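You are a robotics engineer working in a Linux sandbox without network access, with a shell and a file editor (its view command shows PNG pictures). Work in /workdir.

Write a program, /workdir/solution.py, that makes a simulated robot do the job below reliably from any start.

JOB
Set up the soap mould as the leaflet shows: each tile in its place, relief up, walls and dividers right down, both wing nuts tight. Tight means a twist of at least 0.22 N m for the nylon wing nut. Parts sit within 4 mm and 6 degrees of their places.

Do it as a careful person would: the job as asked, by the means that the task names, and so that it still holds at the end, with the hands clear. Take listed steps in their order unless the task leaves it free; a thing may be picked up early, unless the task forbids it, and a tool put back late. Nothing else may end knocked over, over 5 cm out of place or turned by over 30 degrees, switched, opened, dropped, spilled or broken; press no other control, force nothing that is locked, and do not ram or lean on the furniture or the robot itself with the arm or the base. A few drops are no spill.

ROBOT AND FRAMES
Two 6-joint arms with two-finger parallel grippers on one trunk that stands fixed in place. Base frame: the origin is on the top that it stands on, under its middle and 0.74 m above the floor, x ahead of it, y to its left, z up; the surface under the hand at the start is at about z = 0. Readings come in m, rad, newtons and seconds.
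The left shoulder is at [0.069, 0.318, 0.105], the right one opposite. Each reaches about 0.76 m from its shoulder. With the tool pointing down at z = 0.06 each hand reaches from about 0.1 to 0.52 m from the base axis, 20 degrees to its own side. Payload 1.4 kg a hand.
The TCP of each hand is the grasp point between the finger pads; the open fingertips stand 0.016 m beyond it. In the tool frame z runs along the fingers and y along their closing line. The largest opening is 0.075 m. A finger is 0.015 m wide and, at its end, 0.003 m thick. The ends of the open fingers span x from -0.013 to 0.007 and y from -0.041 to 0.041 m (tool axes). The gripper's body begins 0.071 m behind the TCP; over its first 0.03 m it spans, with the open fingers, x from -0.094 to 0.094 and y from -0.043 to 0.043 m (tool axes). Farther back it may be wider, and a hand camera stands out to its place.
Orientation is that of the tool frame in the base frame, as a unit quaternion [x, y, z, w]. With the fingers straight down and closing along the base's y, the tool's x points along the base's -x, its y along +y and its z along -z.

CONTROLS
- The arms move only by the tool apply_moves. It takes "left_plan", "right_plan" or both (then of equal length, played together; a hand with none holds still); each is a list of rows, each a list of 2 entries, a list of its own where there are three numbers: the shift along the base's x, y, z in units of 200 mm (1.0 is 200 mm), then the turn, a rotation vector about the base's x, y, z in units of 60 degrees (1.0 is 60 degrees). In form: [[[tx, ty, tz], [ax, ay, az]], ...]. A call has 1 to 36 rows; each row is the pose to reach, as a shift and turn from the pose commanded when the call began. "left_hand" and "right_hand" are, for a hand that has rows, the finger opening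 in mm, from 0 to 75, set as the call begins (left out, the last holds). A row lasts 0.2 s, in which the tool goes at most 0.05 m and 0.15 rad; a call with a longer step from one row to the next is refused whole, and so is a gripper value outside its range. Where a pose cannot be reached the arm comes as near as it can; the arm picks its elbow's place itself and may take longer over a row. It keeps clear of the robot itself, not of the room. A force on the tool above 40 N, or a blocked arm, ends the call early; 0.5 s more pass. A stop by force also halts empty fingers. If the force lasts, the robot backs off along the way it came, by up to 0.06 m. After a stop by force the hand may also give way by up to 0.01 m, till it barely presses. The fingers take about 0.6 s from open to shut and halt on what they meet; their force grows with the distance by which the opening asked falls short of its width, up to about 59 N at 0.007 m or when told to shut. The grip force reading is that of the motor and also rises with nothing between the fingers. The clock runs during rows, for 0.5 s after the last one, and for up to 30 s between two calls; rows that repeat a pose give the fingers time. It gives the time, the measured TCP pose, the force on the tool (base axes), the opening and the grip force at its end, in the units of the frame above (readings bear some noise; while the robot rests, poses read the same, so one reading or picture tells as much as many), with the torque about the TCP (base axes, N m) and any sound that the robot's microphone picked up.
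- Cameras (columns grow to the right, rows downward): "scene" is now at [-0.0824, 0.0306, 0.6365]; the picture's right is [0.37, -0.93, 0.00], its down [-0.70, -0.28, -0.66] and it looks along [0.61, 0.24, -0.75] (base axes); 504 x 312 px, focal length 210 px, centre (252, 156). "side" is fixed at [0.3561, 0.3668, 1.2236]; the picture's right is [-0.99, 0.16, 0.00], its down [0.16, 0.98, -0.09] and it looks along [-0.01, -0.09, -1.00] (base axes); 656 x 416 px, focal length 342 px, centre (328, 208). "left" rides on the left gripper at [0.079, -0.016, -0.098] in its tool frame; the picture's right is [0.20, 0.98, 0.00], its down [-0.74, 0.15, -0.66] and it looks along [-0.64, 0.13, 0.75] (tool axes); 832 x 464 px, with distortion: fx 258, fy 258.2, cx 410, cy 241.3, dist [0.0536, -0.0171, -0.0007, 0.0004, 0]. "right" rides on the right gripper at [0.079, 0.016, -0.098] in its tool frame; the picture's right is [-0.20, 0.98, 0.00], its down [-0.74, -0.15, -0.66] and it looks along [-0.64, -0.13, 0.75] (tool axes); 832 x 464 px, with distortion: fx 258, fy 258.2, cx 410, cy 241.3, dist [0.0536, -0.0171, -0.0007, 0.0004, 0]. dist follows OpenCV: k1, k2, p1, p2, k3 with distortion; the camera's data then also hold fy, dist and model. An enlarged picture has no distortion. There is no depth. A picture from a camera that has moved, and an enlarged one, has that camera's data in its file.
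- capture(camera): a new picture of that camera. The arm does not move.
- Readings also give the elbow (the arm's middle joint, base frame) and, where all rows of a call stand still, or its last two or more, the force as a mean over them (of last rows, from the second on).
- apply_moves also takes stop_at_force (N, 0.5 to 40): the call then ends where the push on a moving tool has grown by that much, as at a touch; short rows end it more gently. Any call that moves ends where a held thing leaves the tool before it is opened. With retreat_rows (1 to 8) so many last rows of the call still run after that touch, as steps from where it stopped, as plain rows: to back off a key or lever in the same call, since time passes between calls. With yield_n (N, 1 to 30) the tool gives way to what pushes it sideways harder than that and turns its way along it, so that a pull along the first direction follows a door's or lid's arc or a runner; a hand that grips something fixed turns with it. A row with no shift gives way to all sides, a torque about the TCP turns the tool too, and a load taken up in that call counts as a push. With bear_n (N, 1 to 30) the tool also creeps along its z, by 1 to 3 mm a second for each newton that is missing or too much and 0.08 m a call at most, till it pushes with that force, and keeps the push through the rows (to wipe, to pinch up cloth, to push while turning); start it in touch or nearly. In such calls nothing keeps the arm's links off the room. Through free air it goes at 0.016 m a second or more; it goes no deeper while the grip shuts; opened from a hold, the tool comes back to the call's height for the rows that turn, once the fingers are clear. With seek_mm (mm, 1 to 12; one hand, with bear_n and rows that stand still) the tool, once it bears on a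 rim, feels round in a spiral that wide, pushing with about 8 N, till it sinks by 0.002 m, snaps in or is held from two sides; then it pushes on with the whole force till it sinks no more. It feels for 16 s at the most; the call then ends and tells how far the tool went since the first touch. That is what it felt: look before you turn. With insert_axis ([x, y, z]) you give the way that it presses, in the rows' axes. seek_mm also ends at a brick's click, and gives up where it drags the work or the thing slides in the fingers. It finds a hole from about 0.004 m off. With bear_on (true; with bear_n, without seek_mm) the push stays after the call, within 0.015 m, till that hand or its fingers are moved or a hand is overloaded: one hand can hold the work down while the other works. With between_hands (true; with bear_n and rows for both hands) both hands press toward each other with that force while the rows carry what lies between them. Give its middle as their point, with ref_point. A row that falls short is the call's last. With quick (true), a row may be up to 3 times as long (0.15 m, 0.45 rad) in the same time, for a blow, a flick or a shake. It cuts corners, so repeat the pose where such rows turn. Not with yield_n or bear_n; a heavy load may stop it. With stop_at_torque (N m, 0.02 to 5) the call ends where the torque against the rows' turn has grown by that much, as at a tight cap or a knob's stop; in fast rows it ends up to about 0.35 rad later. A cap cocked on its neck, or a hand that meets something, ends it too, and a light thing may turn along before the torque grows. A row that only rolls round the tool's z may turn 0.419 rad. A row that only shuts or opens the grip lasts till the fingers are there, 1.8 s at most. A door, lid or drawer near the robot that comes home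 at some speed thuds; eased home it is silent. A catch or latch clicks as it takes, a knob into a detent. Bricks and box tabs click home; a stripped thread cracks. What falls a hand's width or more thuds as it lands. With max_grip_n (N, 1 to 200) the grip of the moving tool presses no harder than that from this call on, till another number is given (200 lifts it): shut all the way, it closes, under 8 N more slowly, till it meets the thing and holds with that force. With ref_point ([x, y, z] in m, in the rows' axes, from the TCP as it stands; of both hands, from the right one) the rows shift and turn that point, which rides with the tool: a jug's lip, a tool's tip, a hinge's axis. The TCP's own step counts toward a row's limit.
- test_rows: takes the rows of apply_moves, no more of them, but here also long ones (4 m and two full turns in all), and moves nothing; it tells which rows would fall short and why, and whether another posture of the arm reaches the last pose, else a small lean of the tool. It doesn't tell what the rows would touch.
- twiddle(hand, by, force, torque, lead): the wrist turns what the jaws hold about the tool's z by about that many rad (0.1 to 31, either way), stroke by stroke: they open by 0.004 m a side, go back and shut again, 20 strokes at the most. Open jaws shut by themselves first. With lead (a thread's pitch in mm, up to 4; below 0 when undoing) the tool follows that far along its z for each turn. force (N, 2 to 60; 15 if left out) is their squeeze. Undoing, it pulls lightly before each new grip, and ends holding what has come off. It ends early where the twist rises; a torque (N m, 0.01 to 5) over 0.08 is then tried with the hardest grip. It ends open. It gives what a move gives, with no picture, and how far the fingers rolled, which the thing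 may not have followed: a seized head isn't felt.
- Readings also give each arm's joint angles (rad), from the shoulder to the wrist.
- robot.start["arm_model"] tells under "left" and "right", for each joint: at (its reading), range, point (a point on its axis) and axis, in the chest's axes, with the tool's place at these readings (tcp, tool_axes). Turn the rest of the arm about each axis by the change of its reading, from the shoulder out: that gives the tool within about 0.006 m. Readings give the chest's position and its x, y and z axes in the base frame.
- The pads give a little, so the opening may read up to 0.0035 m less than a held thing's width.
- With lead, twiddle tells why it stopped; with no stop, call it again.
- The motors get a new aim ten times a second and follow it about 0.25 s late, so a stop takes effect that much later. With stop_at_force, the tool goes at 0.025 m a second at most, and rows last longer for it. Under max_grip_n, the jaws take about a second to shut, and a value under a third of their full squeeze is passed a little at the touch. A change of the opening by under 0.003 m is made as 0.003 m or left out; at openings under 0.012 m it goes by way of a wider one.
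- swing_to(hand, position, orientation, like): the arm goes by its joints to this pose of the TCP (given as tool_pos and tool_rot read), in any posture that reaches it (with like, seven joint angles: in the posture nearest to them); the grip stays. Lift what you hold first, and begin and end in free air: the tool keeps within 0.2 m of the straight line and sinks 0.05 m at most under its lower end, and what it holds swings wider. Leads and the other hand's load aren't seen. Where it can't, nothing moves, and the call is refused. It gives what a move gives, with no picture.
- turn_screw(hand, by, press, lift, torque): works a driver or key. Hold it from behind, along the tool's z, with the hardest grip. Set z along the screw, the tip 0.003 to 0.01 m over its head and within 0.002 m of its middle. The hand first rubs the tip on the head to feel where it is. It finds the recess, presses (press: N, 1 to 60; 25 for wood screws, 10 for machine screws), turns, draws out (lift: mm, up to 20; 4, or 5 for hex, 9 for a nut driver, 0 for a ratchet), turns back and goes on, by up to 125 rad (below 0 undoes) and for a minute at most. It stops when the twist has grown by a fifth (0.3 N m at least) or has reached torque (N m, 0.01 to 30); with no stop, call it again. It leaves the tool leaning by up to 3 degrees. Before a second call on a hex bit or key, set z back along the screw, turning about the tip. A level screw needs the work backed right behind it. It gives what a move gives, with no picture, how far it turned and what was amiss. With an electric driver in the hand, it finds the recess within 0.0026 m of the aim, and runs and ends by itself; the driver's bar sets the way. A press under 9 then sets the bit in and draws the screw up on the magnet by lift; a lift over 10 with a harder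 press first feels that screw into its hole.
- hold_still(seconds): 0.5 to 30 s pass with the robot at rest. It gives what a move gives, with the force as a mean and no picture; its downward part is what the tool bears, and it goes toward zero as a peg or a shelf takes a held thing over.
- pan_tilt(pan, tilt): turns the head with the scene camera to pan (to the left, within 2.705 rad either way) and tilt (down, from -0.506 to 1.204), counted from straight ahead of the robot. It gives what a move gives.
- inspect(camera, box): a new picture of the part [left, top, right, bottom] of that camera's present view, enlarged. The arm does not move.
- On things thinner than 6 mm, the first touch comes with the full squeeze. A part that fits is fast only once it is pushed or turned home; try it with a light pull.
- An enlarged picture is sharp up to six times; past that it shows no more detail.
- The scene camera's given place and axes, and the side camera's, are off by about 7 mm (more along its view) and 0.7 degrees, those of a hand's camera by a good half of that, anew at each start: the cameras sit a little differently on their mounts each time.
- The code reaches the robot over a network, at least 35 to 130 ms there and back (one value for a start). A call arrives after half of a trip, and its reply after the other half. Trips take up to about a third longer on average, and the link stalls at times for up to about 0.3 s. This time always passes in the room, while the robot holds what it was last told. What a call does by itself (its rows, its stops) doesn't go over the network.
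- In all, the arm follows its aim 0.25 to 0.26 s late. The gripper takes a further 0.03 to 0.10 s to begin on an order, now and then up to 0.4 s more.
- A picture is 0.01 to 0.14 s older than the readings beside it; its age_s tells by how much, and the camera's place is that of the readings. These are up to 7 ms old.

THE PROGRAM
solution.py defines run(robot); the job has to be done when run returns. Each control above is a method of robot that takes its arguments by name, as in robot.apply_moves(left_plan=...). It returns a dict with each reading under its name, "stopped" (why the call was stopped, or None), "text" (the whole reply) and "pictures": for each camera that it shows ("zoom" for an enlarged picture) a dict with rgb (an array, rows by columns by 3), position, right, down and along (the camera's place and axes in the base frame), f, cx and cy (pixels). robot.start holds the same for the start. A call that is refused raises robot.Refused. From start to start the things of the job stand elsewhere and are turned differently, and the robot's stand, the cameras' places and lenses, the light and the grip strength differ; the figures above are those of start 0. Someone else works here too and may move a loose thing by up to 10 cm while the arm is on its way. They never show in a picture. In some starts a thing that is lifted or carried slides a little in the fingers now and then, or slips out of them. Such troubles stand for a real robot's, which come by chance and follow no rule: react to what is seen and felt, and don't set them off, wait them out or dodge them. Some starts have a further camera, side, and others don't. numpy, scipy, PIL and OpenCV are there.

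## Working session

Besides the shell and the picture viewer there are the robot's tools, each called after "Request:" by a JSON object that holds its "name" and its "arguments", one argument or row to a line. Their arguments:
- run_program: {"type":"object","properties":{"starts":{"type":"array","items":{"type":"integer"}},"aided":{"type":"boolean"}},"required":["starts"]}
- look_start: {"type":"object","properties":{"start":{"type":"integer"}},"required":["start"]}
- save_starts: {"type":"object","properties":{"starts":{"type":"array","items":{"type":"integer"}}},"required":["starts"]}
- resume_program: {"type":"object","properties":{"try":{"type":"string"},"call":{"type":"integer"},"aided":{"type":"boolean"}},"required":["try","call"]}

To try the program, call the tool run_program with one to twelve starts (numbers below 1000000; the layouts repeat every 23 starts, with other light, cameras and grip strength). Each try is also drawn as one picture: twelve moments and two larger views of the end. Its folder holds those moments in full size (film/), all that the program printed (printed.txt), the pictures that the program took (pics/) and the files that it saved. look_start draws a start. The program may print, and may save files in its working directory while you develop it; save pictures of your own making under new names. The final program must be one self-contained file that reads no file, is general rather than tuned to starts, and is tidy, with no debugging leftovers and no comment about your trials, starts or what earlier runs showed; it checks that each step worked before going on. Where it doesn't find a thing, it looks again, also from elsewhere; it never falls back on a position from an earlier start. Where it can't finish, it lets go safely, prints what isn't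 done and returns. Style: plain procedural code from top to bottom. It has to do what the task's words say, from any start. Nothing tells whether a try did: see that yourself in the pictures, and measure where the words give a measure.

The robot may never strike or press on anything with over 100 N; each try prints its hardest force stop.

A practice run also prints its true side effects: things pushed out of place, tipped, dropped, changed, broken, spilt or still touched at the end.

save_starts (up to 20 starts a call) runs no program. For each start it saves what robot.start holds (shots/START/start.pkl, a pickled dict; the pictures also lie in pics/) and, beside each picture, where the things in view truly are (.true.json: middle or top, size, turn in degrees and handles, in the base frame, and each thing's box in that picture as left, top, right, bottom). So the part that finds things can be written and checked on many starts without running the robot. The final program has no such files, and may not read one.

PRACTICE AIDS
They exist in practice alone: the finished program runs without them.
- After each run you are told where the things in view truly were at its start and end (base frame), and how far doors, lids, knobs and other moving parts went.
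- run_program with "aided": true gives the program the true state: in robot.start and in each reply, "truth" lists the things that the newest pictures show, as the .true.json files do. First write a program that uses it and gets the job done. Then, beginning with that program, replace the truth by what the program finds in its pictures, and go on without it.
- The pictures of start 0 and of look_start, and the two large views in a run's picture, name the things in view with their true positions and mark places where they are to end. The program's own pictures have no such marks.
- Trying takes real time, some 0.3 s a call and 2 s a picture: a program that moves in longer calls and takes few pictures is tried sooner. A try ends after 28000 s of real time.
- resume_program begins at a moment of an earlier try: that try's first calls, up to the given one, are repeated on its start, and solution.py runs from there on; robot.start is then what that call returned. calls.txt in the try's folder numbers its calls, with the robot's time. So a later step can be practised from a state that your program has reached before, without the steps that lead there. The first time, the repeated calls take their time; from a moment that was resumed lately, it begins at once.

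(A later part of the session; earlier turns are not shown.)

```bash
cd /workdir; cat src/9z_job* src/7z_fallen*
```

```text
# ---------------------------------------------------------------- the job

def begin(robot):
    """All that the program knows, as one dict; at first only what the start's readings tell."""
    start = robot.start
    job = {"robot": robot, "now": dict(start), "first pan": start["head pan, tilt"][0],
           "lens": dict(start["pictures"], head=start["pictures"]["scene"]), "head": camera_pose(start["pictures"]["scene"]),
           "bench colour": {}, "walls": [], "clutter": np.ones(np.ceil(np.diff(BENCH, axis=0)[0] / CELL).astype(int), np.float32),
           "adrift": set(ARMS), "out": set(ARMS), "calibrated": False,
           "kind": {"base": "base", "rack": "rack"}, "poses": {}, "last seen": {}, "held": None, "placed": {}, "tight": set(),
           "doubted": set(), "failed": {}, "setbacks": 0}
    job["command"] = {arm: joints(job, arm) for arm in ARMS}
    job["nominal mount"] = dict({arm: inv(read_pose(job, arm)) @ camera_pose(job["lens"][arm]) for arm in ARMS}, head=np.eye(4))
    for kind, _ in sum(STEPS, []):
        job["kind"][f"{kind} {sum(other == kind for other in job['kind'].values()) + 1}"] = kind
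    return job


def parts(job):
    return [name for name, kind in job["kind"].items() if kind in ENTRY]


def prepare(job):
    """Finds the parts and what stands around them, and calibrates the robot on them."""
    job.update(stand=dict.fromkeys(ARMS + ["head"], np.eye(4)), mount=dict(job["nominal mount"]), poses={},
               calibration=dict.fromkeys(ARMS, np.zeros(6)), joint_error=dict.fromkeys(ARMS, np.zeros(6)))
    views = [wide_view(job, vantage) for vantage in VANTAGES]
    for names, least_area in ((["base"], 0.05), (parts(job), 0.0064)):
        merits = survey(job, names, views)
        if "base" not in job["poses"]:
            raise Setback("the mould's base is not to be seen")
        add_rack(job)
        align_head(job, views)
        map_clutter(job, views, least_area)
    calibrate(job, views)
    job["doubted"] = {name for name in merits if merits[name] < LIKELY}


def add_rack(job):
    """The rack stands under the dividers: the long one in one row of slots, the short ones in the other."""
    long, short = ([T for name, T in job["poses"].items() if job["kind"][name] == kind] for kind in DIVIDERS)
    if long and short:
        T = long[0] @ pose(rz(np.pi * ((inv(long[0]) @ short[0])[1, 3] < 0)))
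        job["poses"]["rack"] = pose(rz(heading(T)), apply(T, (0, 0.024, 0)) * [1, 1, 0])


def empty(job, seats):
    return [(kind, seat) for kind, seat in seats if not any(seat is taken for taken in job["placed"].values())]


def open_seats(job):
    """The seats that are still empty in the first step that is not done."""
    return next((empty(job, step) for step in STEPS if empty(job, step)), [])


def loose_nuts(job):
    return [name for name in job["placed"] if job["kind"][name] == "nut" and name not in job["tight"]]


def next_move(job):
    """Brings one part to its seat, or a stage nearer to it. A part that lies astray on the mould goes first."""
    if loose_nuts(job) and not job["held"]:
        return screw_down(job, loose_nuts(job)[0])
    seats, loose = open_seats(job), [name for name in parts(job) if name in job["poses"] and name not in job["placed"]]
    in_hand = [job["held"]["name"]] if job["held"] else []
    astray = [name for name in loose if on_mould(job, name) and name not in in_hand]
    due = [name for name in loose if job["kind"][name] in dict(seats)]
    plan = plan_move(job, in_hand or astray or due, [] if len(in_hand + astray) > 1 else seats)
    if plan is None:
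        raise Setback("no way is found to take the next part")
    try:
        if job["held"] or pick(job, plan):
            (put_in if "seat" in plan else hand_over if "next grasp" in plan else put_down)(job, plan)
    except Setback:
        job["failed"].setdefault(job["kind"][plan["name"]], []).append(plan["grasp"])
        raise


def get_clear(job, arm):
    """Lifts what the hand holds over the mould, or else lets go of whatever is between its fingers and draws back."""
    held = job["held"]
    if holds(job, arm):
        lowest = outline(job, held["name"])[:, 2].min()
        if lowest < 0.1 and glide(job, arm, [shift(0, 0, 0.105 - lowest) @ tool(job, arm)], step=0.008):
            let_go(job)
    elif held or tool(job, arm)[2, 3] < 0.125:
        glide(job, arm, [tool(job, arm)] * 2, jaws=opening(job, arm) + 0.012 * (job["now"][arm + "_finger_force"] > 3))
        glide(job, arm, [aim(job, arm) @ shift(0, 0, -0.05 if held else -0.03)], step=0.008)


def camera_beliefs(views):
    return [prior(view["body"], None, view["pose"], 0.8, 0.1) for view in views]


def find_group(job, views, names):
    """Finds some things again that move as one. Says whether they were seen."""
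    scene, before, best = bench_scene(job), poses_with(job, views), (0.4, None)
    for mm in (0, 5, 25, 60):
        if best[0] < 0.7:
            poses = search(views, scene, before, names, set(names), (mm, mm, 0), (0, 0, mm / 4)) if mm else before
            priors = camera_beliefs(views) + [belief(job, name, poses) for name in names]
            result = fit(views, scene, poses, priors, set(names), (6, 4, 3), 3.0)
            if total_share(result, names) > best[0] + 0.03:
                best = total_share(result, names), result
    if best[1]:
        adopt(job, best[1], names)
    return best[1] is not None


def out_of_place(job, views, names):
    """Those of the named parts that do not show where they should in the views."""
    poses = poses_with(job, views)
    priors = camera_beliefs(views) + [prior(name, None, poses[name], 0.7, 0.3) for name in job["poses"]]
    result = fit(views, bench_scene(job), poses, priors, set(job["poses"]), (4, 3), 3.0)
    return [name for name in names if result["count"][name] > 40 and shows(job, result, name) < 0.5]


def take_stock(job):
    """Gets the hands out of the way, and finds anew the mould and each part that is not where it was."""
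    for arm in sorted(job["out"], key=lambda arm: holds(job, arm)):
        get_clear(job, arm)
    views = [wide_view(job, vantage) for vantage in VANTAGES[:2]]
    job["last seen"].update(job["poses"])
    for name in job["doubted"]:
        job["poses"].pop(name, None)
        job["placed"].pop(name, None)
    if not find_group(job, views, mould(job)):
        raise Setback("the mould is not to be seen")
    loose = [name for name in parts(job) if name not in job["placed"] and not (job["held"] and job["held"]["name"] == name)]
    if "rack" in job["poses"] and out_of_place(job, views, ["rack"]):
        find_group(job, views, ["rack"])
    lost = [name for name in loose if name not in job["poses"]] + out_of_place(job, views, [name for name in loose if name in job["poses"]])
    merits = survey(job, lost, views)
    spotted = {name: job["poses"].pop(name) for name in lost if name in job["poses"]}
    for name in sorted(lost, key=merits.get, reverse=True):
        guesses = [poses[name] for poses in (spotted, job["last seen"]) if name in poses]
        if job["kind"][name] == "nut" and placed_of(job, "cleat"):
            guesses += [on_stud(job, seat, 0.004, yaw) for _, seat in empty(job, STEPS[-1]) for yaw in np.arange(4) * np.pi / 4]
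        track_down(job, name, views, guesses)
    exposed = [name for name in job["placed"] if job["kind"][name] in TILES + ("wall",) and not placed_of(job, "long divider")]
    for name in out_of_place(job, views, exposed) if exposed else []:
        seat = job["placed"].pop(name)
        if not track_down(job, name, views, [job["last seen"][name]]) or sits_in(job, name, seat, 0.0015):
            job["placed"][name], job["poses"][name] = seat, job["last seen"][name]
    for name in [name for name in lost if name in job["poses"]]:
        for kind, seat in empty(job, sum(STEPS, [])):
            if kind == job["kind"][name] and sits_in(job, name, seat):
                job["placed"][name] = seat
    job["doubted"].clear()


def work(job):
    """Goes through the leaflet's steps, and takes stock after each setback. Ends when all is done or nothing comes of many tries."""
    tries, done, unsure = 0, 0, False
    while (open_seats(job) or loose_nuts(job) or unsure) and tries < 14:
        try:
            if not job["calibrated"]:
                prepare(job)
            elif unsure or job["doubted"]:
                take_stock(job)
            unsure = False
            if open_seats(job) or loose_nuts(job):
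                next_move(job)
        except (Setback, job["robot"].Refused) as setback:
            print("Setback:", setback)
            job["setbacks"], unsure = job["setbacks"] + 1, True
            if job["held"]:
                job["held"]["setbacks"] += 1
        progress = len(job["placed"]) + len(job["tight"])
        tries, done = (0, progress) if progress > done else (tries + 1, done)


def finish(job):
    """Lays down what is still held, takes the hands clear, and tells what is not done."""
    try:
        if job["held"]:
            plan = plan_aside(job, job["held"]["name"], job["held"])
            if plan:
                put_down(job, plan)
        for arm in sorted(job["out"]):
            get_clear(job, arm)
            rest(job, arm)
    except (Setback, job["robot"].Refused) as setback:
        print("Setback:", setback)
    undone = [f"{name} is not in place" for name in parts(job) if name not in job["placed"]] + [f"{name} is not tight" for name in loose_nuts(job)]
    print("Not done: " + "; ".join(undone) if undone else "The mould is set up.")


def run(robot):
    job = begin(robot)
    work(job)
    finish(job)

# ---------------------------------------------------------------- finding a part that has fallen or been moved

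def face_points(kind):
    """Points spread over the faces of a part's bulk, and for each the outward normal times the area that it stands for."""
    low, high = SHAPES[kind]["boxes"][0] if kind == "cleat" else SHAPES[kind]["box"] * ([0.9, 0.6, 0.9] if kind == "nut" else 1)
    counts = np.clip(np.round((high - low) / np.cbrt(np.prod(high - low)) * 3.5), 1, 16).astype(int)
    points, areas = [], []
    for axis in range(3):
        for sign, side in ((-1, low), (1, high)):
            steps = [side[k:k + 1] if k == axis else low[k] + (np.arange(n) + 0.5) / n * (high - low)[k] for k, n in enumerate(counts)]
            points.append(np.stack(np.meshgrid(*steps), -1).reshape(-1, 3))
            areas += [sign * np.eye(3)[axis] * np.prod(np.delete((high - low) / counts, axis))] * len(points[-1])
    return np.vstack(points), np.array(areas)


def relief_map(job):
    """The height of the known things over the bench, in cells of 2 mm."""
    xy = np.stack(np.meshgrid(*[np.arange(low, high, 0.002) for low, high in BENCH.T], indexing="ij"), -1)
    placed = [(name, solid, job["poses"][name]) for name, solid, _ in bench_scene(job) if job["poses"][name][2, 3] < 0.12]
    depth = cast(np.array([0, 0, 8.0]), np.c_[xy.reshape(-1, 2) / 8, -np.ones(xy.size // 2)], placed)[0]
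    return np.maximum(8 - depth, 0).reshape(xy.shape[:2]).astype(np.float32)


def evidence(job, view, kind):
    """For every second pixel: whether it speaks for (1) or against (-1) the part showing there, and the depth of the known things."""
    m, camera = SHAPES[kind]["material"][0], camera_of(view)
    poses, own = poses_with(job, [view]), view["material"][::2, ::2] == SHAPES[kind]["material"][0]
    rays = rays_of(view, camera, np.argwhere(np.ones_like(own))[:, ::-1] * 2.0)
    depth, material, _ = cast(camera[:3, 3], rays, [(name, solid, poses[name] @ local) for name, solid, local in bench_scene(job)])
    known = cv2.dilate((material == m).reshape(own.shape).astype(np.uint8), np.ones((3, 3))) > 0
    points = camera[:3, 3] + rays * np.minimum(depth, 2)[:, None] / np.where(material == 0, 1.1, 1)[:, None]
    on_bench = (free_of_clutter(job["clutter"], points[:, :2]) > 0).reshape(own.shape)
    value = np.where(own, 1.0 * (~known & on_bench), -1) * ~silhouettes(job, view, view["only here"])[::2, ::2]
    return np.dstack([cv2.GaussianBlur(value.astype(np.float32), (0, 0), 1), depth.reshape(own.shape)]).astype(np.float32)


def tumbled(job, views, kind, near=None):
    """Likely poses for a part that may lie anyhow, on the bench or on other things, judged by the materials in the views."""
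    rng, heights = np.random.default_rng(job["setbacks"]), relief_map(job)
    (points, areas), rim = face_points(kind), SHAPES[kind]["points"]
    points, feet = points - middle(kind), np.vstack([rim[::len(rim) // 150 + 1], points]) - middle(kind)
    maps, radius, seeds = [evidence(job, view, kind) for view in views], norm(feet).max(), []
    for view, values in zip(views, maps):
        camera = camera_of(view)
        rays = rays_of(view, camera, np.argwhere(values[..., 0] > 0.6)[:, ::-1] * 2.0)
        xy = camera[:2, 3] + rays[:, :2] * (rng.uniform(0, 0.07, (len(rays), 1)) - camera[2, 3]) / np.minimum(rays[:, 2:], -0.01)
        seeds.append(xy if near is None else xy[norm(xy - near[:2]) < radius + 0.06])
    if not sum(len(xy) for xy in seeds):
        return []

    def weigh(R, xy):
        turned_feet = feet @ R.transpose(0, 2, 1)
        gaps = turned_feet[..., 2] - sample(heights, (turned_feet[..., :2] + xy[:, None] - BENCH[0])[..., ::-1] / 0.002)
        centre = np.c_[xy, -gaps.min(1)]
        tipping = np.max([np.where(turned_feet @ way > -0.003, gaps, 1).min(1) for way in rz(np.arange(8) * np.pi / 4)[:, 0]], 0) + centre[:, 2]
        world, facing, score = points @ R.transpose(0, 2, 1) + centre[:, None], areas @ R.transpose(0, 2, 1), 0
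        for view, values in zip(views, maps):
            camera = camera_of(view)
            rays = world - camera[:3, 3]
            seen = rays @ camera[:3, :3]
            uv = project(view, seen)
            value, depth = np.moveaxis(sample(values, uv / 2), -1, 0)
            shown = ((uv > 0) & (uv < view["size"])).all(2) & (seen[..., 2] < depth + 0.003)
            score += (value * shown * np.maximum(-(facing * rays).sum(2), 0) / norm(rays)).sum(1)
        return score / len(views) / (norm(areas).sum() / 4) - 15 * tipping, centre

    n, faces = 6000, np.array([rx(k * np.pi / 2) for k in range(2)] + [ry(np.pi / 2)])
    R = rz(rng.uniform(0, 2 * np.pi, n)) @ rx(rng.normal(size=n) * rng.choice([0, 0.15, 0.5], n)) @ rz(rng.uniform(0, 2 * np.pi, n))
    R, xy = R @ rng.choice(faces, n), rng.choice(np.vstack(seeds), n) + rng.normal(size=(n, 2)) * 0.15 * radius
    score, centre = (np.concatenate(column) for column in zip(*[weigh(R[k:k + 1000], xy[k:k + 1000]) for k in range(0, n, 1000)]))
    for count, size in zip((60, 50, 40, 30, 24, 18, 12, 10, 8, 6, 5), np.geomspace(0.012, 0.0012, 11)):
        keep, extent = [], np.abs(R) @ np.ptp(SHAPES[kind]["box"], axis=0)
        for k in np.argsort(-score)[:1500]:
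            if len(keep) < count and (norm(centre[keep] - centre[k]) + norm(extent[keep] - extent[k])).min(initial=1) > 0.25 * radius:
                keep.append(k)
        steps = rng.normal(size=(len(keep), 1200 // count, 5)) * size * rng.choice([0, 0.5, 1.5], (len(keep), 1200 // count, 5))
        steps[:, 0] = 0
        turns = rot((steps[..., 2:] / np.maximum(norm(np.cross(feet[:, None], np.eye(3))).max(0), 0.02)).reshape(-1, 3))
        R, xy = np.repeat(R[keep], 1200 // count, 0) @ turns, (centre[keep, None, :2] + steps[..., :2]).reshape(-1, 2)
        score, centre = weigh(R, xy)
        best = score.reshape(len(keep), -1).argmax(1) + np.arange(len(keep)) * (1200 // count)
        R, score, centre = R[best], score[best], centre[best]
    return [pose(R[k], centre[k] - R[k] @ middle(kind)) for k in np.argsort(-score) if score[k] > 0.5 * score.max()]


def best_guess(job, views, name, guesses):
    """Fits each guess at a missing part's pose to the views. Gives how well the best one shows, and its pose."""
    kind = job["kind"][name]
    scene, poses = bench_scene(job) + [(name, SHAPES[kind], np.eye(4))], poses_with(job, views)
    best, degrees = (0, None), np.degrees(0.003 / np.maximum(np.ptp(SHAPES[kind]["box"], axis=0)[[[1, 2], [0, 2], [0, 1]]].max(1) / 2, 0.02))
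    for T in guesses + [T @ flipped(kind) for T in guesses if kind in ("cleat", "nut")]:
        start = search(views, scene, dict(poses, **{name: T}), [name], {name}, 3, degrees, T @ pose(p=middle(kind)))
        start[name] = right_way_round(views, scene, start, name, kind)
        result = fit(views, scene, start, [prior(name, None, start[name], 5, 5)], {name}, (5, 3, 3), 3.0)
        merit = shows(job, result, name) * min(result["count"][name] / 60, 1) ** 0.3
        if merit > best[0]:
            best = merit, result["poses"][name]
    return best


def close_views(job, centre):
    """Pictures of a place from the nearer hand, taken from two sides and fitted to the known parts."""
    views = []
    for arm in sorted(ARMS, key=lambda arm: norm(centre - arm_foot(arm))):
        for q in [] if views or holds(job, arm) else viewpoints(job, arm, [centre], 3)[1:]:
            travel(job, arm, q, 0.075)
            view = kept(job, look(job, arm, centre + corners_of(np.array([[-0.12, -0.12, 0], [0.12, 0.12, 0.04]]))))
            result = fit([view], bench_scene(job), poses_with(job, [view]), [prior(view["body"], None, view["pose"], 1, 0.2)], landmarks(job), (5, 3))
            views.append(with_materials(job, dict(view, pose=result["poses"][view["body"]])))
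    return views


def track_down(job, name, views, guesses):
    """Looks for a part however it lies: first in the head's views, then from close by. Says whether it was found."""
    kind, last = job["kind"][name], job["last seen"].get(name, job["poses"]["base"])
    job["poses"].pop(name, None)
    merit, T = best_guess(job, views, name, guesses + tumbled(job, views, kind))
    places = [apply(last, middle(kind)), last[:3, 3] + np.random.default_rng(job["setbacks"]).normal(size=3) * 0.1]
    if merit > 0.45:
        guesses = [T] + guesses
        places = [apply(T, middle(kind))] + [place for place in places if norm((place - apply(T, middle(kind)))[:2]) > 0.05]
    for place in places:
        close = close_views(job, place * [1, 1, 0])
        closer, U = best_guess(job, close, name, guesses + tumbled(job, close, kind, place)) if close else (0, None)
        if closer > 0.6 or merit > 0.8:
            job["poses"][name] = U if closer > 0.6 else T
            return True
    return False
```

```bash
cd /workdir; cat src/6_looking*
```

```text
# ---------------------------------------------------------------- looking

def turn_head(job, pan, tilt):
    pan, tilt = float(pan), float(min(tilt, 1.2))
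    if np.abs(np.subtract(job["now"]["head pan, tilt"], (pan, tilt))).max() > 0.02:
        note(job, job["robot"].pan_tilt(pan=pan, tilt=tilt))


def head_camera(job):
    """Roughly where the head's camera is, reckoned from where it was at the start."""
    (pan, tilt), pivot = job["now"]["head pan, tilt"], np.array([-0.16, 0, 0])
    position = pivot + rz(pan - job["first pan"]) @ (job["lens"]["head"]["position"] - pivot)
    return pose(rz(pan - np.pi / 2) @ rx(-np.pi / 2 - tilt), position)


def enlarged(job, camera, box):
    return job["robot"].inspect(camera="scene" if camera == "head" else camera, box=[int(b) for b in box])["pictures"]["zoom"]


def view_of(job, camera, picture):
    view = make_view(picture, camera, job["mount"][camera])
    view.update(source=camera, reading=view["reported"] if camera == "head" else joints(job, camera))
    if camera == "head":
        job["head"] = job["stand"]["head"] @ view["reported"]
    return view


def pixels(job, camera, points):
    """Where points show in a camera's whole picture, as shares of its width and height."""
    lens = job["lens"][camera]
    seen = apply(inv(head_camera(job) if camera == "head" else tool(job, camera) @ job["mount"][camera]), points)
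    return ([lens["cx"], lens["cy"]] + lens["f"] * seen[:, :2] / np.maximum(seen[:, 2:], 0.01)) / lens["rgb"].shape[1::-1]


def face(job, points):
    if (np.abs(pixels(job, "head", points) - 0.5) > 0.45).any():
        x, y, z = points.mean(0)
        turn_head(job, np.arctan2(y, x + 0.16), np.arctan2(0.63 - z, np.hypot(x + 0.16, y) - 0.08))


def look(job, camera, points):
    """A picture from the head or a hand, enlarged so that the points fill it."""
    uv, size = np.clip(pixels(job, camera, points), 0, 1), job["lens"][camera]["rgb"].shape[1::-1]
    half = np.clip(np.ptp(uv, axis=0).max() * 1.08 + 0.03, 1 / 6, 1) / 2
    centre = np.clip((uv.min(0) + uv.max(0)) / 2, half, 1 - half)
    return view_of(job, camera, enlarged(job, camera, np.r_[(centre - half) * size, (centre + half) * size]))


def outline(job, name, T=None, margin=0.0):
    box = SHAPES[job["kind"][name]]["box"] + np.outer([-1, 1], [margin, margin, margin])
    return apply(job["poses"][name] if T is None else T, corners_of(box))


def link_masks(job, arm):
    frames = job["stand"][arm] @ [pose(p=arm_foot(arm) - [0, 0, 0.15]), *links(arm, joints(job, arm) + job["joint_error"][arm])]
    return [("bench", mask, T) for mask, T in zip([LINK_MASK] * 3 + [WRIST_MASK], frames)]


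def bench_scene(job):
    return [(name, SHAPES[job["kind"][name]], np.eye(4)) for name in job["poses"]]


def scene_now(job):
    """All that may show in a picture, as (body, shape, pose on the body), and the bodies' poses."""
    poses = dict(job["poses"], bench=np.eye(4), head=job["head"], **{arm: tool(job, arm) for arm in ARMS})
    if job["held"]:
        poses[job["held"]["name"]] = poses[job["held"]["arm"]] @ job["held"]["in_hand"]
    scene = bench_scene(job)
    for arm in ARMS:
        scene += [(arm, FINGER_MASKS[k], shift(0, k * opening(job, arm) / 2, 0)) for k in (-1, 1)]
        scene += [(arm, HAND_MASK, np.eye(4))] + link_masks(job, arm)
    return scene, poses


def kept(job, view):
    """Makes a view independent of the robot's later moves: it gets a body of its own, and the arms as they stood."""
    scene, poses = scene_now(job)
    old, new = view["body"], f"{view['body']} at {job['now']['time']} {view['centre']}"
    robot = [(new, solid, local) if name == old else ("bench", solid, poses[name] @ local) for name, solid, local in scene[len(bench_scene(job)):]]
    return dict(view, body=new, pose=poses[old], **{"only here": robot})


def poses_with(job, views):
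    return dict(job["poses"], bench=np.eye(4), **{view["body"]: view["pose"] for view in views})


def belief(job, name, poses):
    """What is known of a body's pose before a picture is fitted."""
    T, held = poses[name], job["held"]
    if name in ARMS or name == "head":
        return prior(name, None, T, *((1.5, 0.3) if name in ARMS else (0.8, 0.1)))
    if held and held["name"] == name:
        slide, in_hand = 0.3 if held["checked"] else 3, inv(poses[held["arm"]]) @ T
        if job["kind"][name] == "nut":
            return prior(name, held["arm"], in_hand, (0.3, slide, slide), (5, 1.5, 12), in_hand @ shift(0, 0, 0.015))
        return prior(name, held["arm"], in_hand, (slide, 0.3, slide), (0.4, 4, 0.4), shift(-0.004, 0, 0.002))
    if name in job["placed"] and job["kind"][name] == "nut":
        on_base = inv(poses["base"]) @ T
        return prior(name, "base", pose(rz(heading(on_base)), np.r_[job["placed"][name][:2, 3], on_base[2, 3]]), (0.3, 0.3, 3), (2, 2, 10))
    if name in job["placed"]:
        play = (0.3, 0.3, 0.5) if job["kind"][name] in ("block", "cleat") else (0.5, 0.6, 0.5)
        return prior(name, "base", nearest_alike(job["kind"][name], job["placed"][name], inv(poses["base"]) @ T), play, (0.5, 0.3, 1))
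    flat, gap = levelled(job["kind"][name], T)
    if lies_flat(job["kind"][name], T):
        return prior(name, None, flat, (8, 8, 0.3), (2, 10, 10), pose(rz(heading(T)), flat[:3, 3]))
    if gap < 0.0025:
        return prior(name, None, flat, (8, 8, 0.2), (0.15, 0.15, 5))
    return prior(name, None, T, (8, 8, 1.5), (3, 3, 5))


def shows(job, result, name):
    """How well a part's edges were found; a glossy black nut never shows all of its own."""
    return min(result["share"][name] / (0.75 if job["kind"][name] == "nut" else 1), 1)


def mould(job):
    return ["base"] + list(job["placed"])


def adopt(job, result, names, arm=None):
    """Takes fitted poses over, and with them where the arm's hand truly is."""
    job["poses"].update({name: result["poses"][name] for name in names})
    if arm:
        job["joint_error"][arm] = job["joint_error"][arm] + joints_for(job, arm, result["poses"][arm])[0] - joints(job, arm)
    if job["held"] and job["held"]["name"] in names:
        job["held"]["in_hand"] = inv(result["poses"][job["held"]["arm"]]) @ result["poses"][job["held"]["name"]]


def probe(view, scene, poses, name, spots):
    """The colours at rows of spots (mm) on a part, for the rows that are wholly in view."""
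    camera = poses[view["body"]] @ view["mount"]
    points = apply(inv(camera) @ poses[name], spots.reshape(-1, 3) / 1000)
    uv = project(view, points)
    placed = [(body, solid, poses[body] @ local) for body, solid, local in scene + view.get("only here", [])]
    depth = cast(camera[:3, 3], rays_of(view, camera, uv), placed)[0]
    shown = ((depth > points[:, 2] - 0.001) & (uv > 0).all(1) & (uv < view["size"]).all(1)).reshape(spots.shape[:2]).all(1)
    return opponent(sample(view["rgb"], uv)).reshape(spots.shape)[shown]


def flanked(spots, beside):
    """Each spot (mm) in a row with a point to either side of it."""
    return np.array(spots)[:, None] + np.array([[0], [-1], [1]]) * np.array(beside)[..., None, :]


# Spots in a part's grooves, slots or recess, which look different from what lies beside them.
GROOVE_PROBES = [(y, z) for y in (-5.5, -3.8) for z in (0, 50)] * 2 + [(-7, z) for z in (12, 20, 30, 38)]
QUADRANTS = np.array([(i, k, 0) for i in (-1, 1) for k in (-1, 1)])
MARKS = {"wall": flanked([(x, y, z) for x in (-GROOVE_X, GROOVE_X) for y, z in GROOVE_PROBES], [8, 0, 0]),
         "block": flanked([(y - 8, 0, z) for y, z in GROOVE_PROBES], [0, 8, 0]),
         "long divider": flanked([(x, y, z) for x in (-GROOVE_X, GROOVE_X) for y in (-2, 2) for z in (30, 35, 40, 45)], [8, 0, 0]),
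         "short divider": flanked([(0, y, z) for y in (-2, 2) for z in (5, 10, 15, 20)], [8, 0, 0]),
         **dict.fromkeys(TILES, flanked(QUADRANTS * [20.3, 8.3, 0], QUADRANTS * [5.5, -5.5, 0]))}


def marks_seen(view, scene, poses, name, kind):
    """How plainly a part's marks show where its pose puts them."""
    colour = probe(view, scene, poses, name, MARKS[kind])
    return (np.minimum(norm(colour[:, :1] - colour[:, 1:]).min(1), 0.4) - 0.12).sum()


def right_way_round(views, scene, poses, name, kind):
    """The part's pose, flipped if its marks are on the other side. A divider that stands is taken to be upright."""
    options = [poses[name], poses[name] @ flipped(kind)]
    if kind not in MARKS:
        return options[0]
    seen = [sum(marks_seen(view, scene, dict(poses, **{name: T}), name, kind) for view in views) for T in options]
    return options[np.argmax([marks + 0.8 * (kind in DIVIDERS and T[2, 2] > 0.9) for marks, T in zip(seen, options)])]


# ---------------------------------------------------------------- finding things on the bench

# How each material differs from the bench in the picture (see opponent): lit from above, and in the shade.
TINTS = {"table": [(0, 0, 0), (-0.45, 0, 0.02)], "red": [(-0.15, 0.52, -0.07), (-0.8, 0.68, 0.19)],
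         "pine": [(0.23, 0.04, 0.19), (-0.45, 0.21, 0.33)], "white": [(0.56, -0.43, -0.42), (0, -0.3, -0.31)],
         "pink": [(0.35, 0.87, -1.0), (-0.39, 1.0, -0.85)], "yellow": [(0.19, 0.03, 1.64), (-0.57, 0.19, 1.85)],
         "green": [(-0.02, -2.0, 0.53), (-0.74, -1.6, 0.68)], "black": [(-0.9, -0.38, -0.5), (-1.4, -0.25, -0.3)],
         "room": [(0.2, -1.9, -1.0), (-0.5, -1.5, -0.9)]}
VANTAGES = [(None, -0.4), (None, 0.55), ("left", 0.85), ("right", -0.75)]
RACK_TOP, RACK_SLOTS = 0.005, {"long divider": [(0, -0.024)], "short divider": [(-0.07, 0.024), (0.07, 0.024)]}
Q_ASIDE = np.array([0.75, 0.35, 1.0, 0.9, np.pi / 2, 0.0])


def camera_of(view):
    return view["pose"] @ view["mount"]


def silhouettes(job, view, scene, material=None):
    mask, poses = np.zeros(view["rgb"].shape[:2], np.uint8), poses_with(job, [view])
    for name, solid, local in scene:
        for box, m in zip(solid["boxes"], solid["material"]):
            points = apply(inv(camera_of(view)) @ poses[name] @ local, corners_of(box))
            if material in (None, m) and points[:, 2].max() > 0.05:
                points[:, 2] = np.maximum(points[:, 2], 0.03)
                cv2.fillConvexPoly(mask, cv2.convexHull(np.round(project(view, points)).astype(np.int32)), 1)
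    return cv2.dilate(mask, np.ones((3, 3))) > 0


def with_materials(job, view):
    """Adds to a view the material that each pixel shows, judged against the bench's colour and its brightness nearby."""
    if view["source"] not in job["bench colour"]:
        xs, ys = range(120, 520, 10), range(-400, 300 if view["source"] == "head" else 500, 10)
        uv = project(view, apply(inv(camera_of(view)), grid(xs, ys, [0], 0)[:, :3]))
        hidden = sample(silhouettes(job, view, bench_scene(job)).astype(np.float32), uv) > 0
        job["bench colour"][view["source"]] = np.median(sample(view["rgb"], uv[((uv > 0) & (uv < view["size"])).all(1) & ~hidden]), 0)
    colour = opponent(view["rgb"] * ALBEDO[0] / job["bench colour"][view["source"]]) - opponent(ALBEDO[0])
    tints, weights, light = np.float32(list(TINTS.values())), np.float32([0.25, 1, 1]), 0
    centres = tints.reshape(-1, 3) * weights
    for _ in range(2):
        colour[..., 0] -= light
        nearest = ((centres ** 2).sum(1) - 2 * (colour * weights) @ centres.T).argmin(2) // 2
        bench = np.float32(nearest == 0)
        light = cv2.blur(colour[..., 0] * bench, (101, 101)) / (cv2.blur(bench, (101, 101)) + 0.02)
    view.update(material=np.uint8([MATERIALS.index(m) for m in TINTS])[nearest], lit=colour[..., 0] > tints[..., 0].mean(1)[nearest])
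    return view


def wide_view(job, vantage):
    """The head's whole picture at twice its size, with one arm held aside or both at rest."""
    aside, pan = vantage
    for arm in ARMS:
        if arm != aside:
            rest(job, arm)
    if aside:
        travel(job, aside, Q_ASIDE)
    turn_head(job, pan, 0.85)
    h, w = np.array(job["lens"]["head"]["rgb"].shape[:2]) // 2
    quarters = [[enlarged(job, "head", (x, y, x + w, y + h)) for x in (0, w)] for y in (0, h)]
    rgb = np.vstack([np.hstack([quarter["rgb"] for quarter in row]) for row in quarters])
    return with_materials(job, kept(job, view_of(job, "head", dict(quarters[0][0], rgb=rgb))))


def template(kind, T):
    """Points on a part's upper side, points inside it and points just around it, as it lies at T."""
    solid = SHAPES[kind]
    low, high = apply(T, solid["points"]).min(0) - 0.008, apply(T, solid["points"]).max(0) + 0.008
    xy = np.stack(np.meshgrid(np.arange(low[0], high[0], 0.0013), np.arange(low[1], high[1], 0.0013), indexing="ij"), -1)
    depth, material, _ = cast(np.array([0, 0, 8.0]), np.c_[xy.reshape(-1, 2) / 8, -np.ones(xy.size // 2)], [(kind, solid, T)])
    hit, own = (depth < 8).reshape(xy.shape[:2]).astype(np.uint8), (material == solid["material"][0]).reshape(xy.shape[:2])
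    top = np.c_[xy[own], 8 - depth[own.ravel()]]
    around = xy[cv2.dilate(hit, np.ones((11, 11))) > cv2.dilate(hit, np.ones((5, 5)))]
    top, around = (points[np.linspace(0, len(points) - 1, 47).astype(int)] for points in (top, around))
    inside = top[::2] * [1, 1, 0.6 if kind != "nut" else 1]
    return top, inside, np.c_[around, np.full(len(around), np.median(top[:, 2]))]


def candidates(job, view, kind, R):
    """Likely poses of a part that is turned by R, on the bench or in the rack, judged by the materials in a view."""
    rng = np.random.default_rng(0)
    scene, camera, m = bench_scene(job), camera_of(view), SHAPES[kind]["material"][0]
    robot = silhouettes(job, view, view["only here"])
    own = (view["material"] == m) & ~silhouettes(job, view, scene, m) & ~(robot & (MATERIALS[m] in ("white", "black")))
    lit = own & (view["lit"] | (kind == "nut"))
    doubt = 0.35 * (robot | silhouettes(job, view, scene))
    around = lit if kind != "nut" else (view["material"] != MATERIALS.index("table")) & (doubt == 0) | own
    maps = np.dstack([np.maximum(lit, doubt), np.maximum(own, doubt), around]).astype(np.float32)
    T = shift(0, 0, RACK_TOP * (kind in DIVIDERS and R[2, 2] == 1)) @ resting(kind, R)
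    groups = template(kind, T)
    points, group = np.vstack(groups), np.repeat([0, 1, 2], [len(g) for g in groups])
    weights = np.array([0.6, 0.4, -0.8])[group] / np.bincount(group)[group]
    rays = rays_of(view, camera, np.argwhere(lit)[:, ::-1])
    xy = camera[:2, 3] + rays[:, :2] * (np.median(groups[0][:, 2]) - camera[2, 3]) / np.minimum(rays[:, 2:], -0.01)
    xy = xy[(xy > BENCH[0]).all(1) & (xy < BENCH[1]).all(1) & (free_of_clutter(job["clutter"], xy) > 0)]
    if not len(xy):
        return []
    radius = norm(points[:, :2]).max()
    xy = rng.permutation(xy[np.unique(np.round(xy / (0.012 if kind == "base" else 0.005)), axis=0, return_index=True)[1]])[:1500]
    yaws = np.arange(0, 2 * np.pi if kind == "nut" else np.pi, min(0.012 / radius, 0.3))
    d = np.c_[np.repeat(xy, len(yaws), 0), np.tile(yaws, len(xy))]

    def scores(d, blur):
        c, s = np.cos(d[:, 2:]), np.sin(d[:, 2:])
        world = np.stack(np.broadcast_arrays(d[:, :1] + c * points[:, 0] - s * points[:, 1], d[:, 1:2] + s * points[:, 0] + c * points[:, 1], points[:, 2]), -1)
        uv = project(view, (world.astype(np.float32) - camera[:3, 3].astype(np.float32)) @ camera[:3, :3].astype(np.float32))
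        values = sample(cv2.GaussianBlur(maps, (0, 0), blur), uv)[:, np.arange(len(points)), group]
        return np.where(((uv > 0) & (uv < view["size"])).all(2), values, 0.3) @ weights

    def distinct(d, score, count):
        keep = []
        for k in np.argsort(-score)[:3000]:
            gaps = np.abs(d[keep] - d[k]) if keep else np.ones((1, 3))
            if (norm(gaps[:, :2]) + radius * np.abs(np.sin(gaps[:, 2] / (1 + (kind == "nut"))))).min() > 0.006 + 0.12 * radius:
                keep.append(k)
                if len(keep) == count:
                    break
        return d[keep], score[keep]

    d, score = distinct(d, np.concatenate([scores(part, 1.5) for part in np.array_split(d, len(d) // 15000 + 1)]), 30)
    for size in (0.005, 0.003, 0.002, 0.001):
        trials = d[:, None] + np.r_[np.zeros((1, 3)), rng.normal(size=(60, 3))] * [size, size, size / radius]
        score = scores(trials.reshape(-1, 3), 0.8).reshape(len(d), -1)
        d, score = trials[np.arange(len(d)), score.argmax(1)], score.max(1)
    return [(value, pose(rz(yaw), (x, y, 0)) @ T) for (x, y, yaw), value in zip(*distinct(d, score, 4))]


def rack_slots(job, kind):
    """The free places in the rack for a divider, going by the rack or, till that is known, by the long divider in it."""
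    if "rack" in job["poses"]:
        slots = [job["poses"]["rack"] @ shift(x, y, RACK_TOP) for x, y in RACK_SLOTS.get(kind, [])]
    else:
        rows = [T for name, T in job["poses"].items() if job["kind"][name] == "long divider" and kind == "short divider"]
        slots = [T @ shift(x, 2 * k * y, 0) for T in rows for x, y in RACK_SLOTS[kind] for k in (-1, 1)]
    return [T for T in slots if all(norm(T[:3, 3] - other[:3, 3]) > 0.02 for other in job["poses"].values())]


def spot(job, views, name, turns):
    """Looks for a part in views of the head. Gives how well the best pose fits (0 to 1) and that pose."""
    kind = job["kind"][name]
    found = [(score, T, view) for view in views for R in turns for score, T in candidates(job, view, kind, R)]
    found = [(0.85, T, view) for T in rack_slots(job, kind) for view in views] + sorted(found, key=lambda f: -f[0])[:5]
    best = 0, None
    for score, T, view in found:
        if score < max(0.25, 2 * best[0] - 0.95):
            continue
        scene, poses = bench_scene(job) + [(name, SHAPES[kind], np.eye(4))], dict(poses_with(job, [view]), **{name: T})
        poses = search([view], scene, poses, [name], {name}, (2.5, 2.5, 0), (0, 0, 0.15 / norm(np.ptp(SHAPES[kind]["box"], axis=0)) * 1.5))
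        result = fit([view], scene, poses, [belief(job, name, poses)], {name}, (4, 3), 3.0)
        merit = (score + shows(job, result, name)) / 2
        if merit > best[0]:
            best = merit, right_way_round([view], scene, result["poses"], name, kind)
    return best


def map_clutter(job, views, least_area):
    """Maps the signed distance to the bench's edges and to the tall things on it that hide at least so much of it."""
    xy = np.stack(np.meshgrid(*[np.arange(low, high, CELL) for low, high in BENCH.T], indexing="ij"), -1)
    foreign, bare = np.zeros((2,) + xy.shape[:2], bool)
    for view in views:
        known = silhouettes(job, view, bench_scene(job) + view["only here"])
        odd = np.isin(view["material"], [MATERIALS.index(m) for m in ("white", "black", "room")])
        uv = project(view, apply(inv(camera_of(view)), np.dstack([xy, np.zeros(xy.shape[:2])])))
        inside = ((uv > 0) & (uv < view["size"] - 1)).all(2) & (sample(known.astype(np.float32), uv) == 0)
        foreign |= inside & (sample(odd.astype(np.float32), uv) > 0.5)
        bare |= inside & (sample((view["material"] == 0).astype(np.float32), uv) > 0.5)
    foreign = (foreign & ~bare & ((xy[..., 0] > 0.48) | (np.abs(xy[..., 1]) > 0.42))).astype(np.uint8)
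    _, labels, stats, _ = cv2.connectedComponentsWithStats(cv2.morphologyEx(foreign, cv2.MORPH_OPEN, np.ones((3, 3))))
    foreign = ((labels > 0) & (stats[labels, cv2.CC_STAT_AREA] > least_area / CELL ** 2)).astype(np.uint8)
    labels = cv2.connectedComponents(1 - cv2.morphologyEx(foreign, cv2.MORPH_CLOSE, np.ones((9, 9))))[1]
    free = (labels == labels[40, 180]).astype(np.uint8)
    sides = xy[(free == 0) & (xy[..., 0] > 0.12) & (xy[..., 0] < 0.48), 1]
    right, left = sides[sides < -0.4].max(initial=BENCH[0, 1]), sides[sides > 0.4].min(initial=BENCH[1, 1])
    job["walls"] = [block_at(pose(), [[-1, low, 0], [1, high, 1]]) for low, high in ((-2, right), (left, 2))]
    job["clutter"] = CELL * (cv2.distanceTransform(free, cv2.DIST_L2, 5) - cv2.distanceTransform(1 - free, cv2.DIST_L2, 5)).clip(-250, 250)


SURE, LIKELY = 0.78, 0.65


def survey(job, names, views):
    """Finds the named parts anew. Adds to the views, from one side after another, till all of them show well."""
    merits = dict.fromkeys(names, 0)
    for name in names:
        job["poses"].pop(name, None)
    for count, usual, enough in ((2, True, SURE), (4, True, SURE), (4, False, LIKELY)):
        wanted = [name for name in names if merits[name] < enough]
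        if wanted:
            views += [wide_view(job, vantage) for vantage in VANTAGES[len(views):count]]
        for name in wanted:
            turns, usual_turns = rest_turns(job["kind"][name]), 4 if job["kind"][name] == "nut" else 1
            best = job["poses"].pop(name, None)
            merit, T = spot(job, views, name, turns[:usual_turns] if usual else turns[usual_turns:])
            if merit > max(merits[name], 0.5):
                merits[name], best = merit, T
            if best is not None:
                job["poses"][name] = best
    return merits
```

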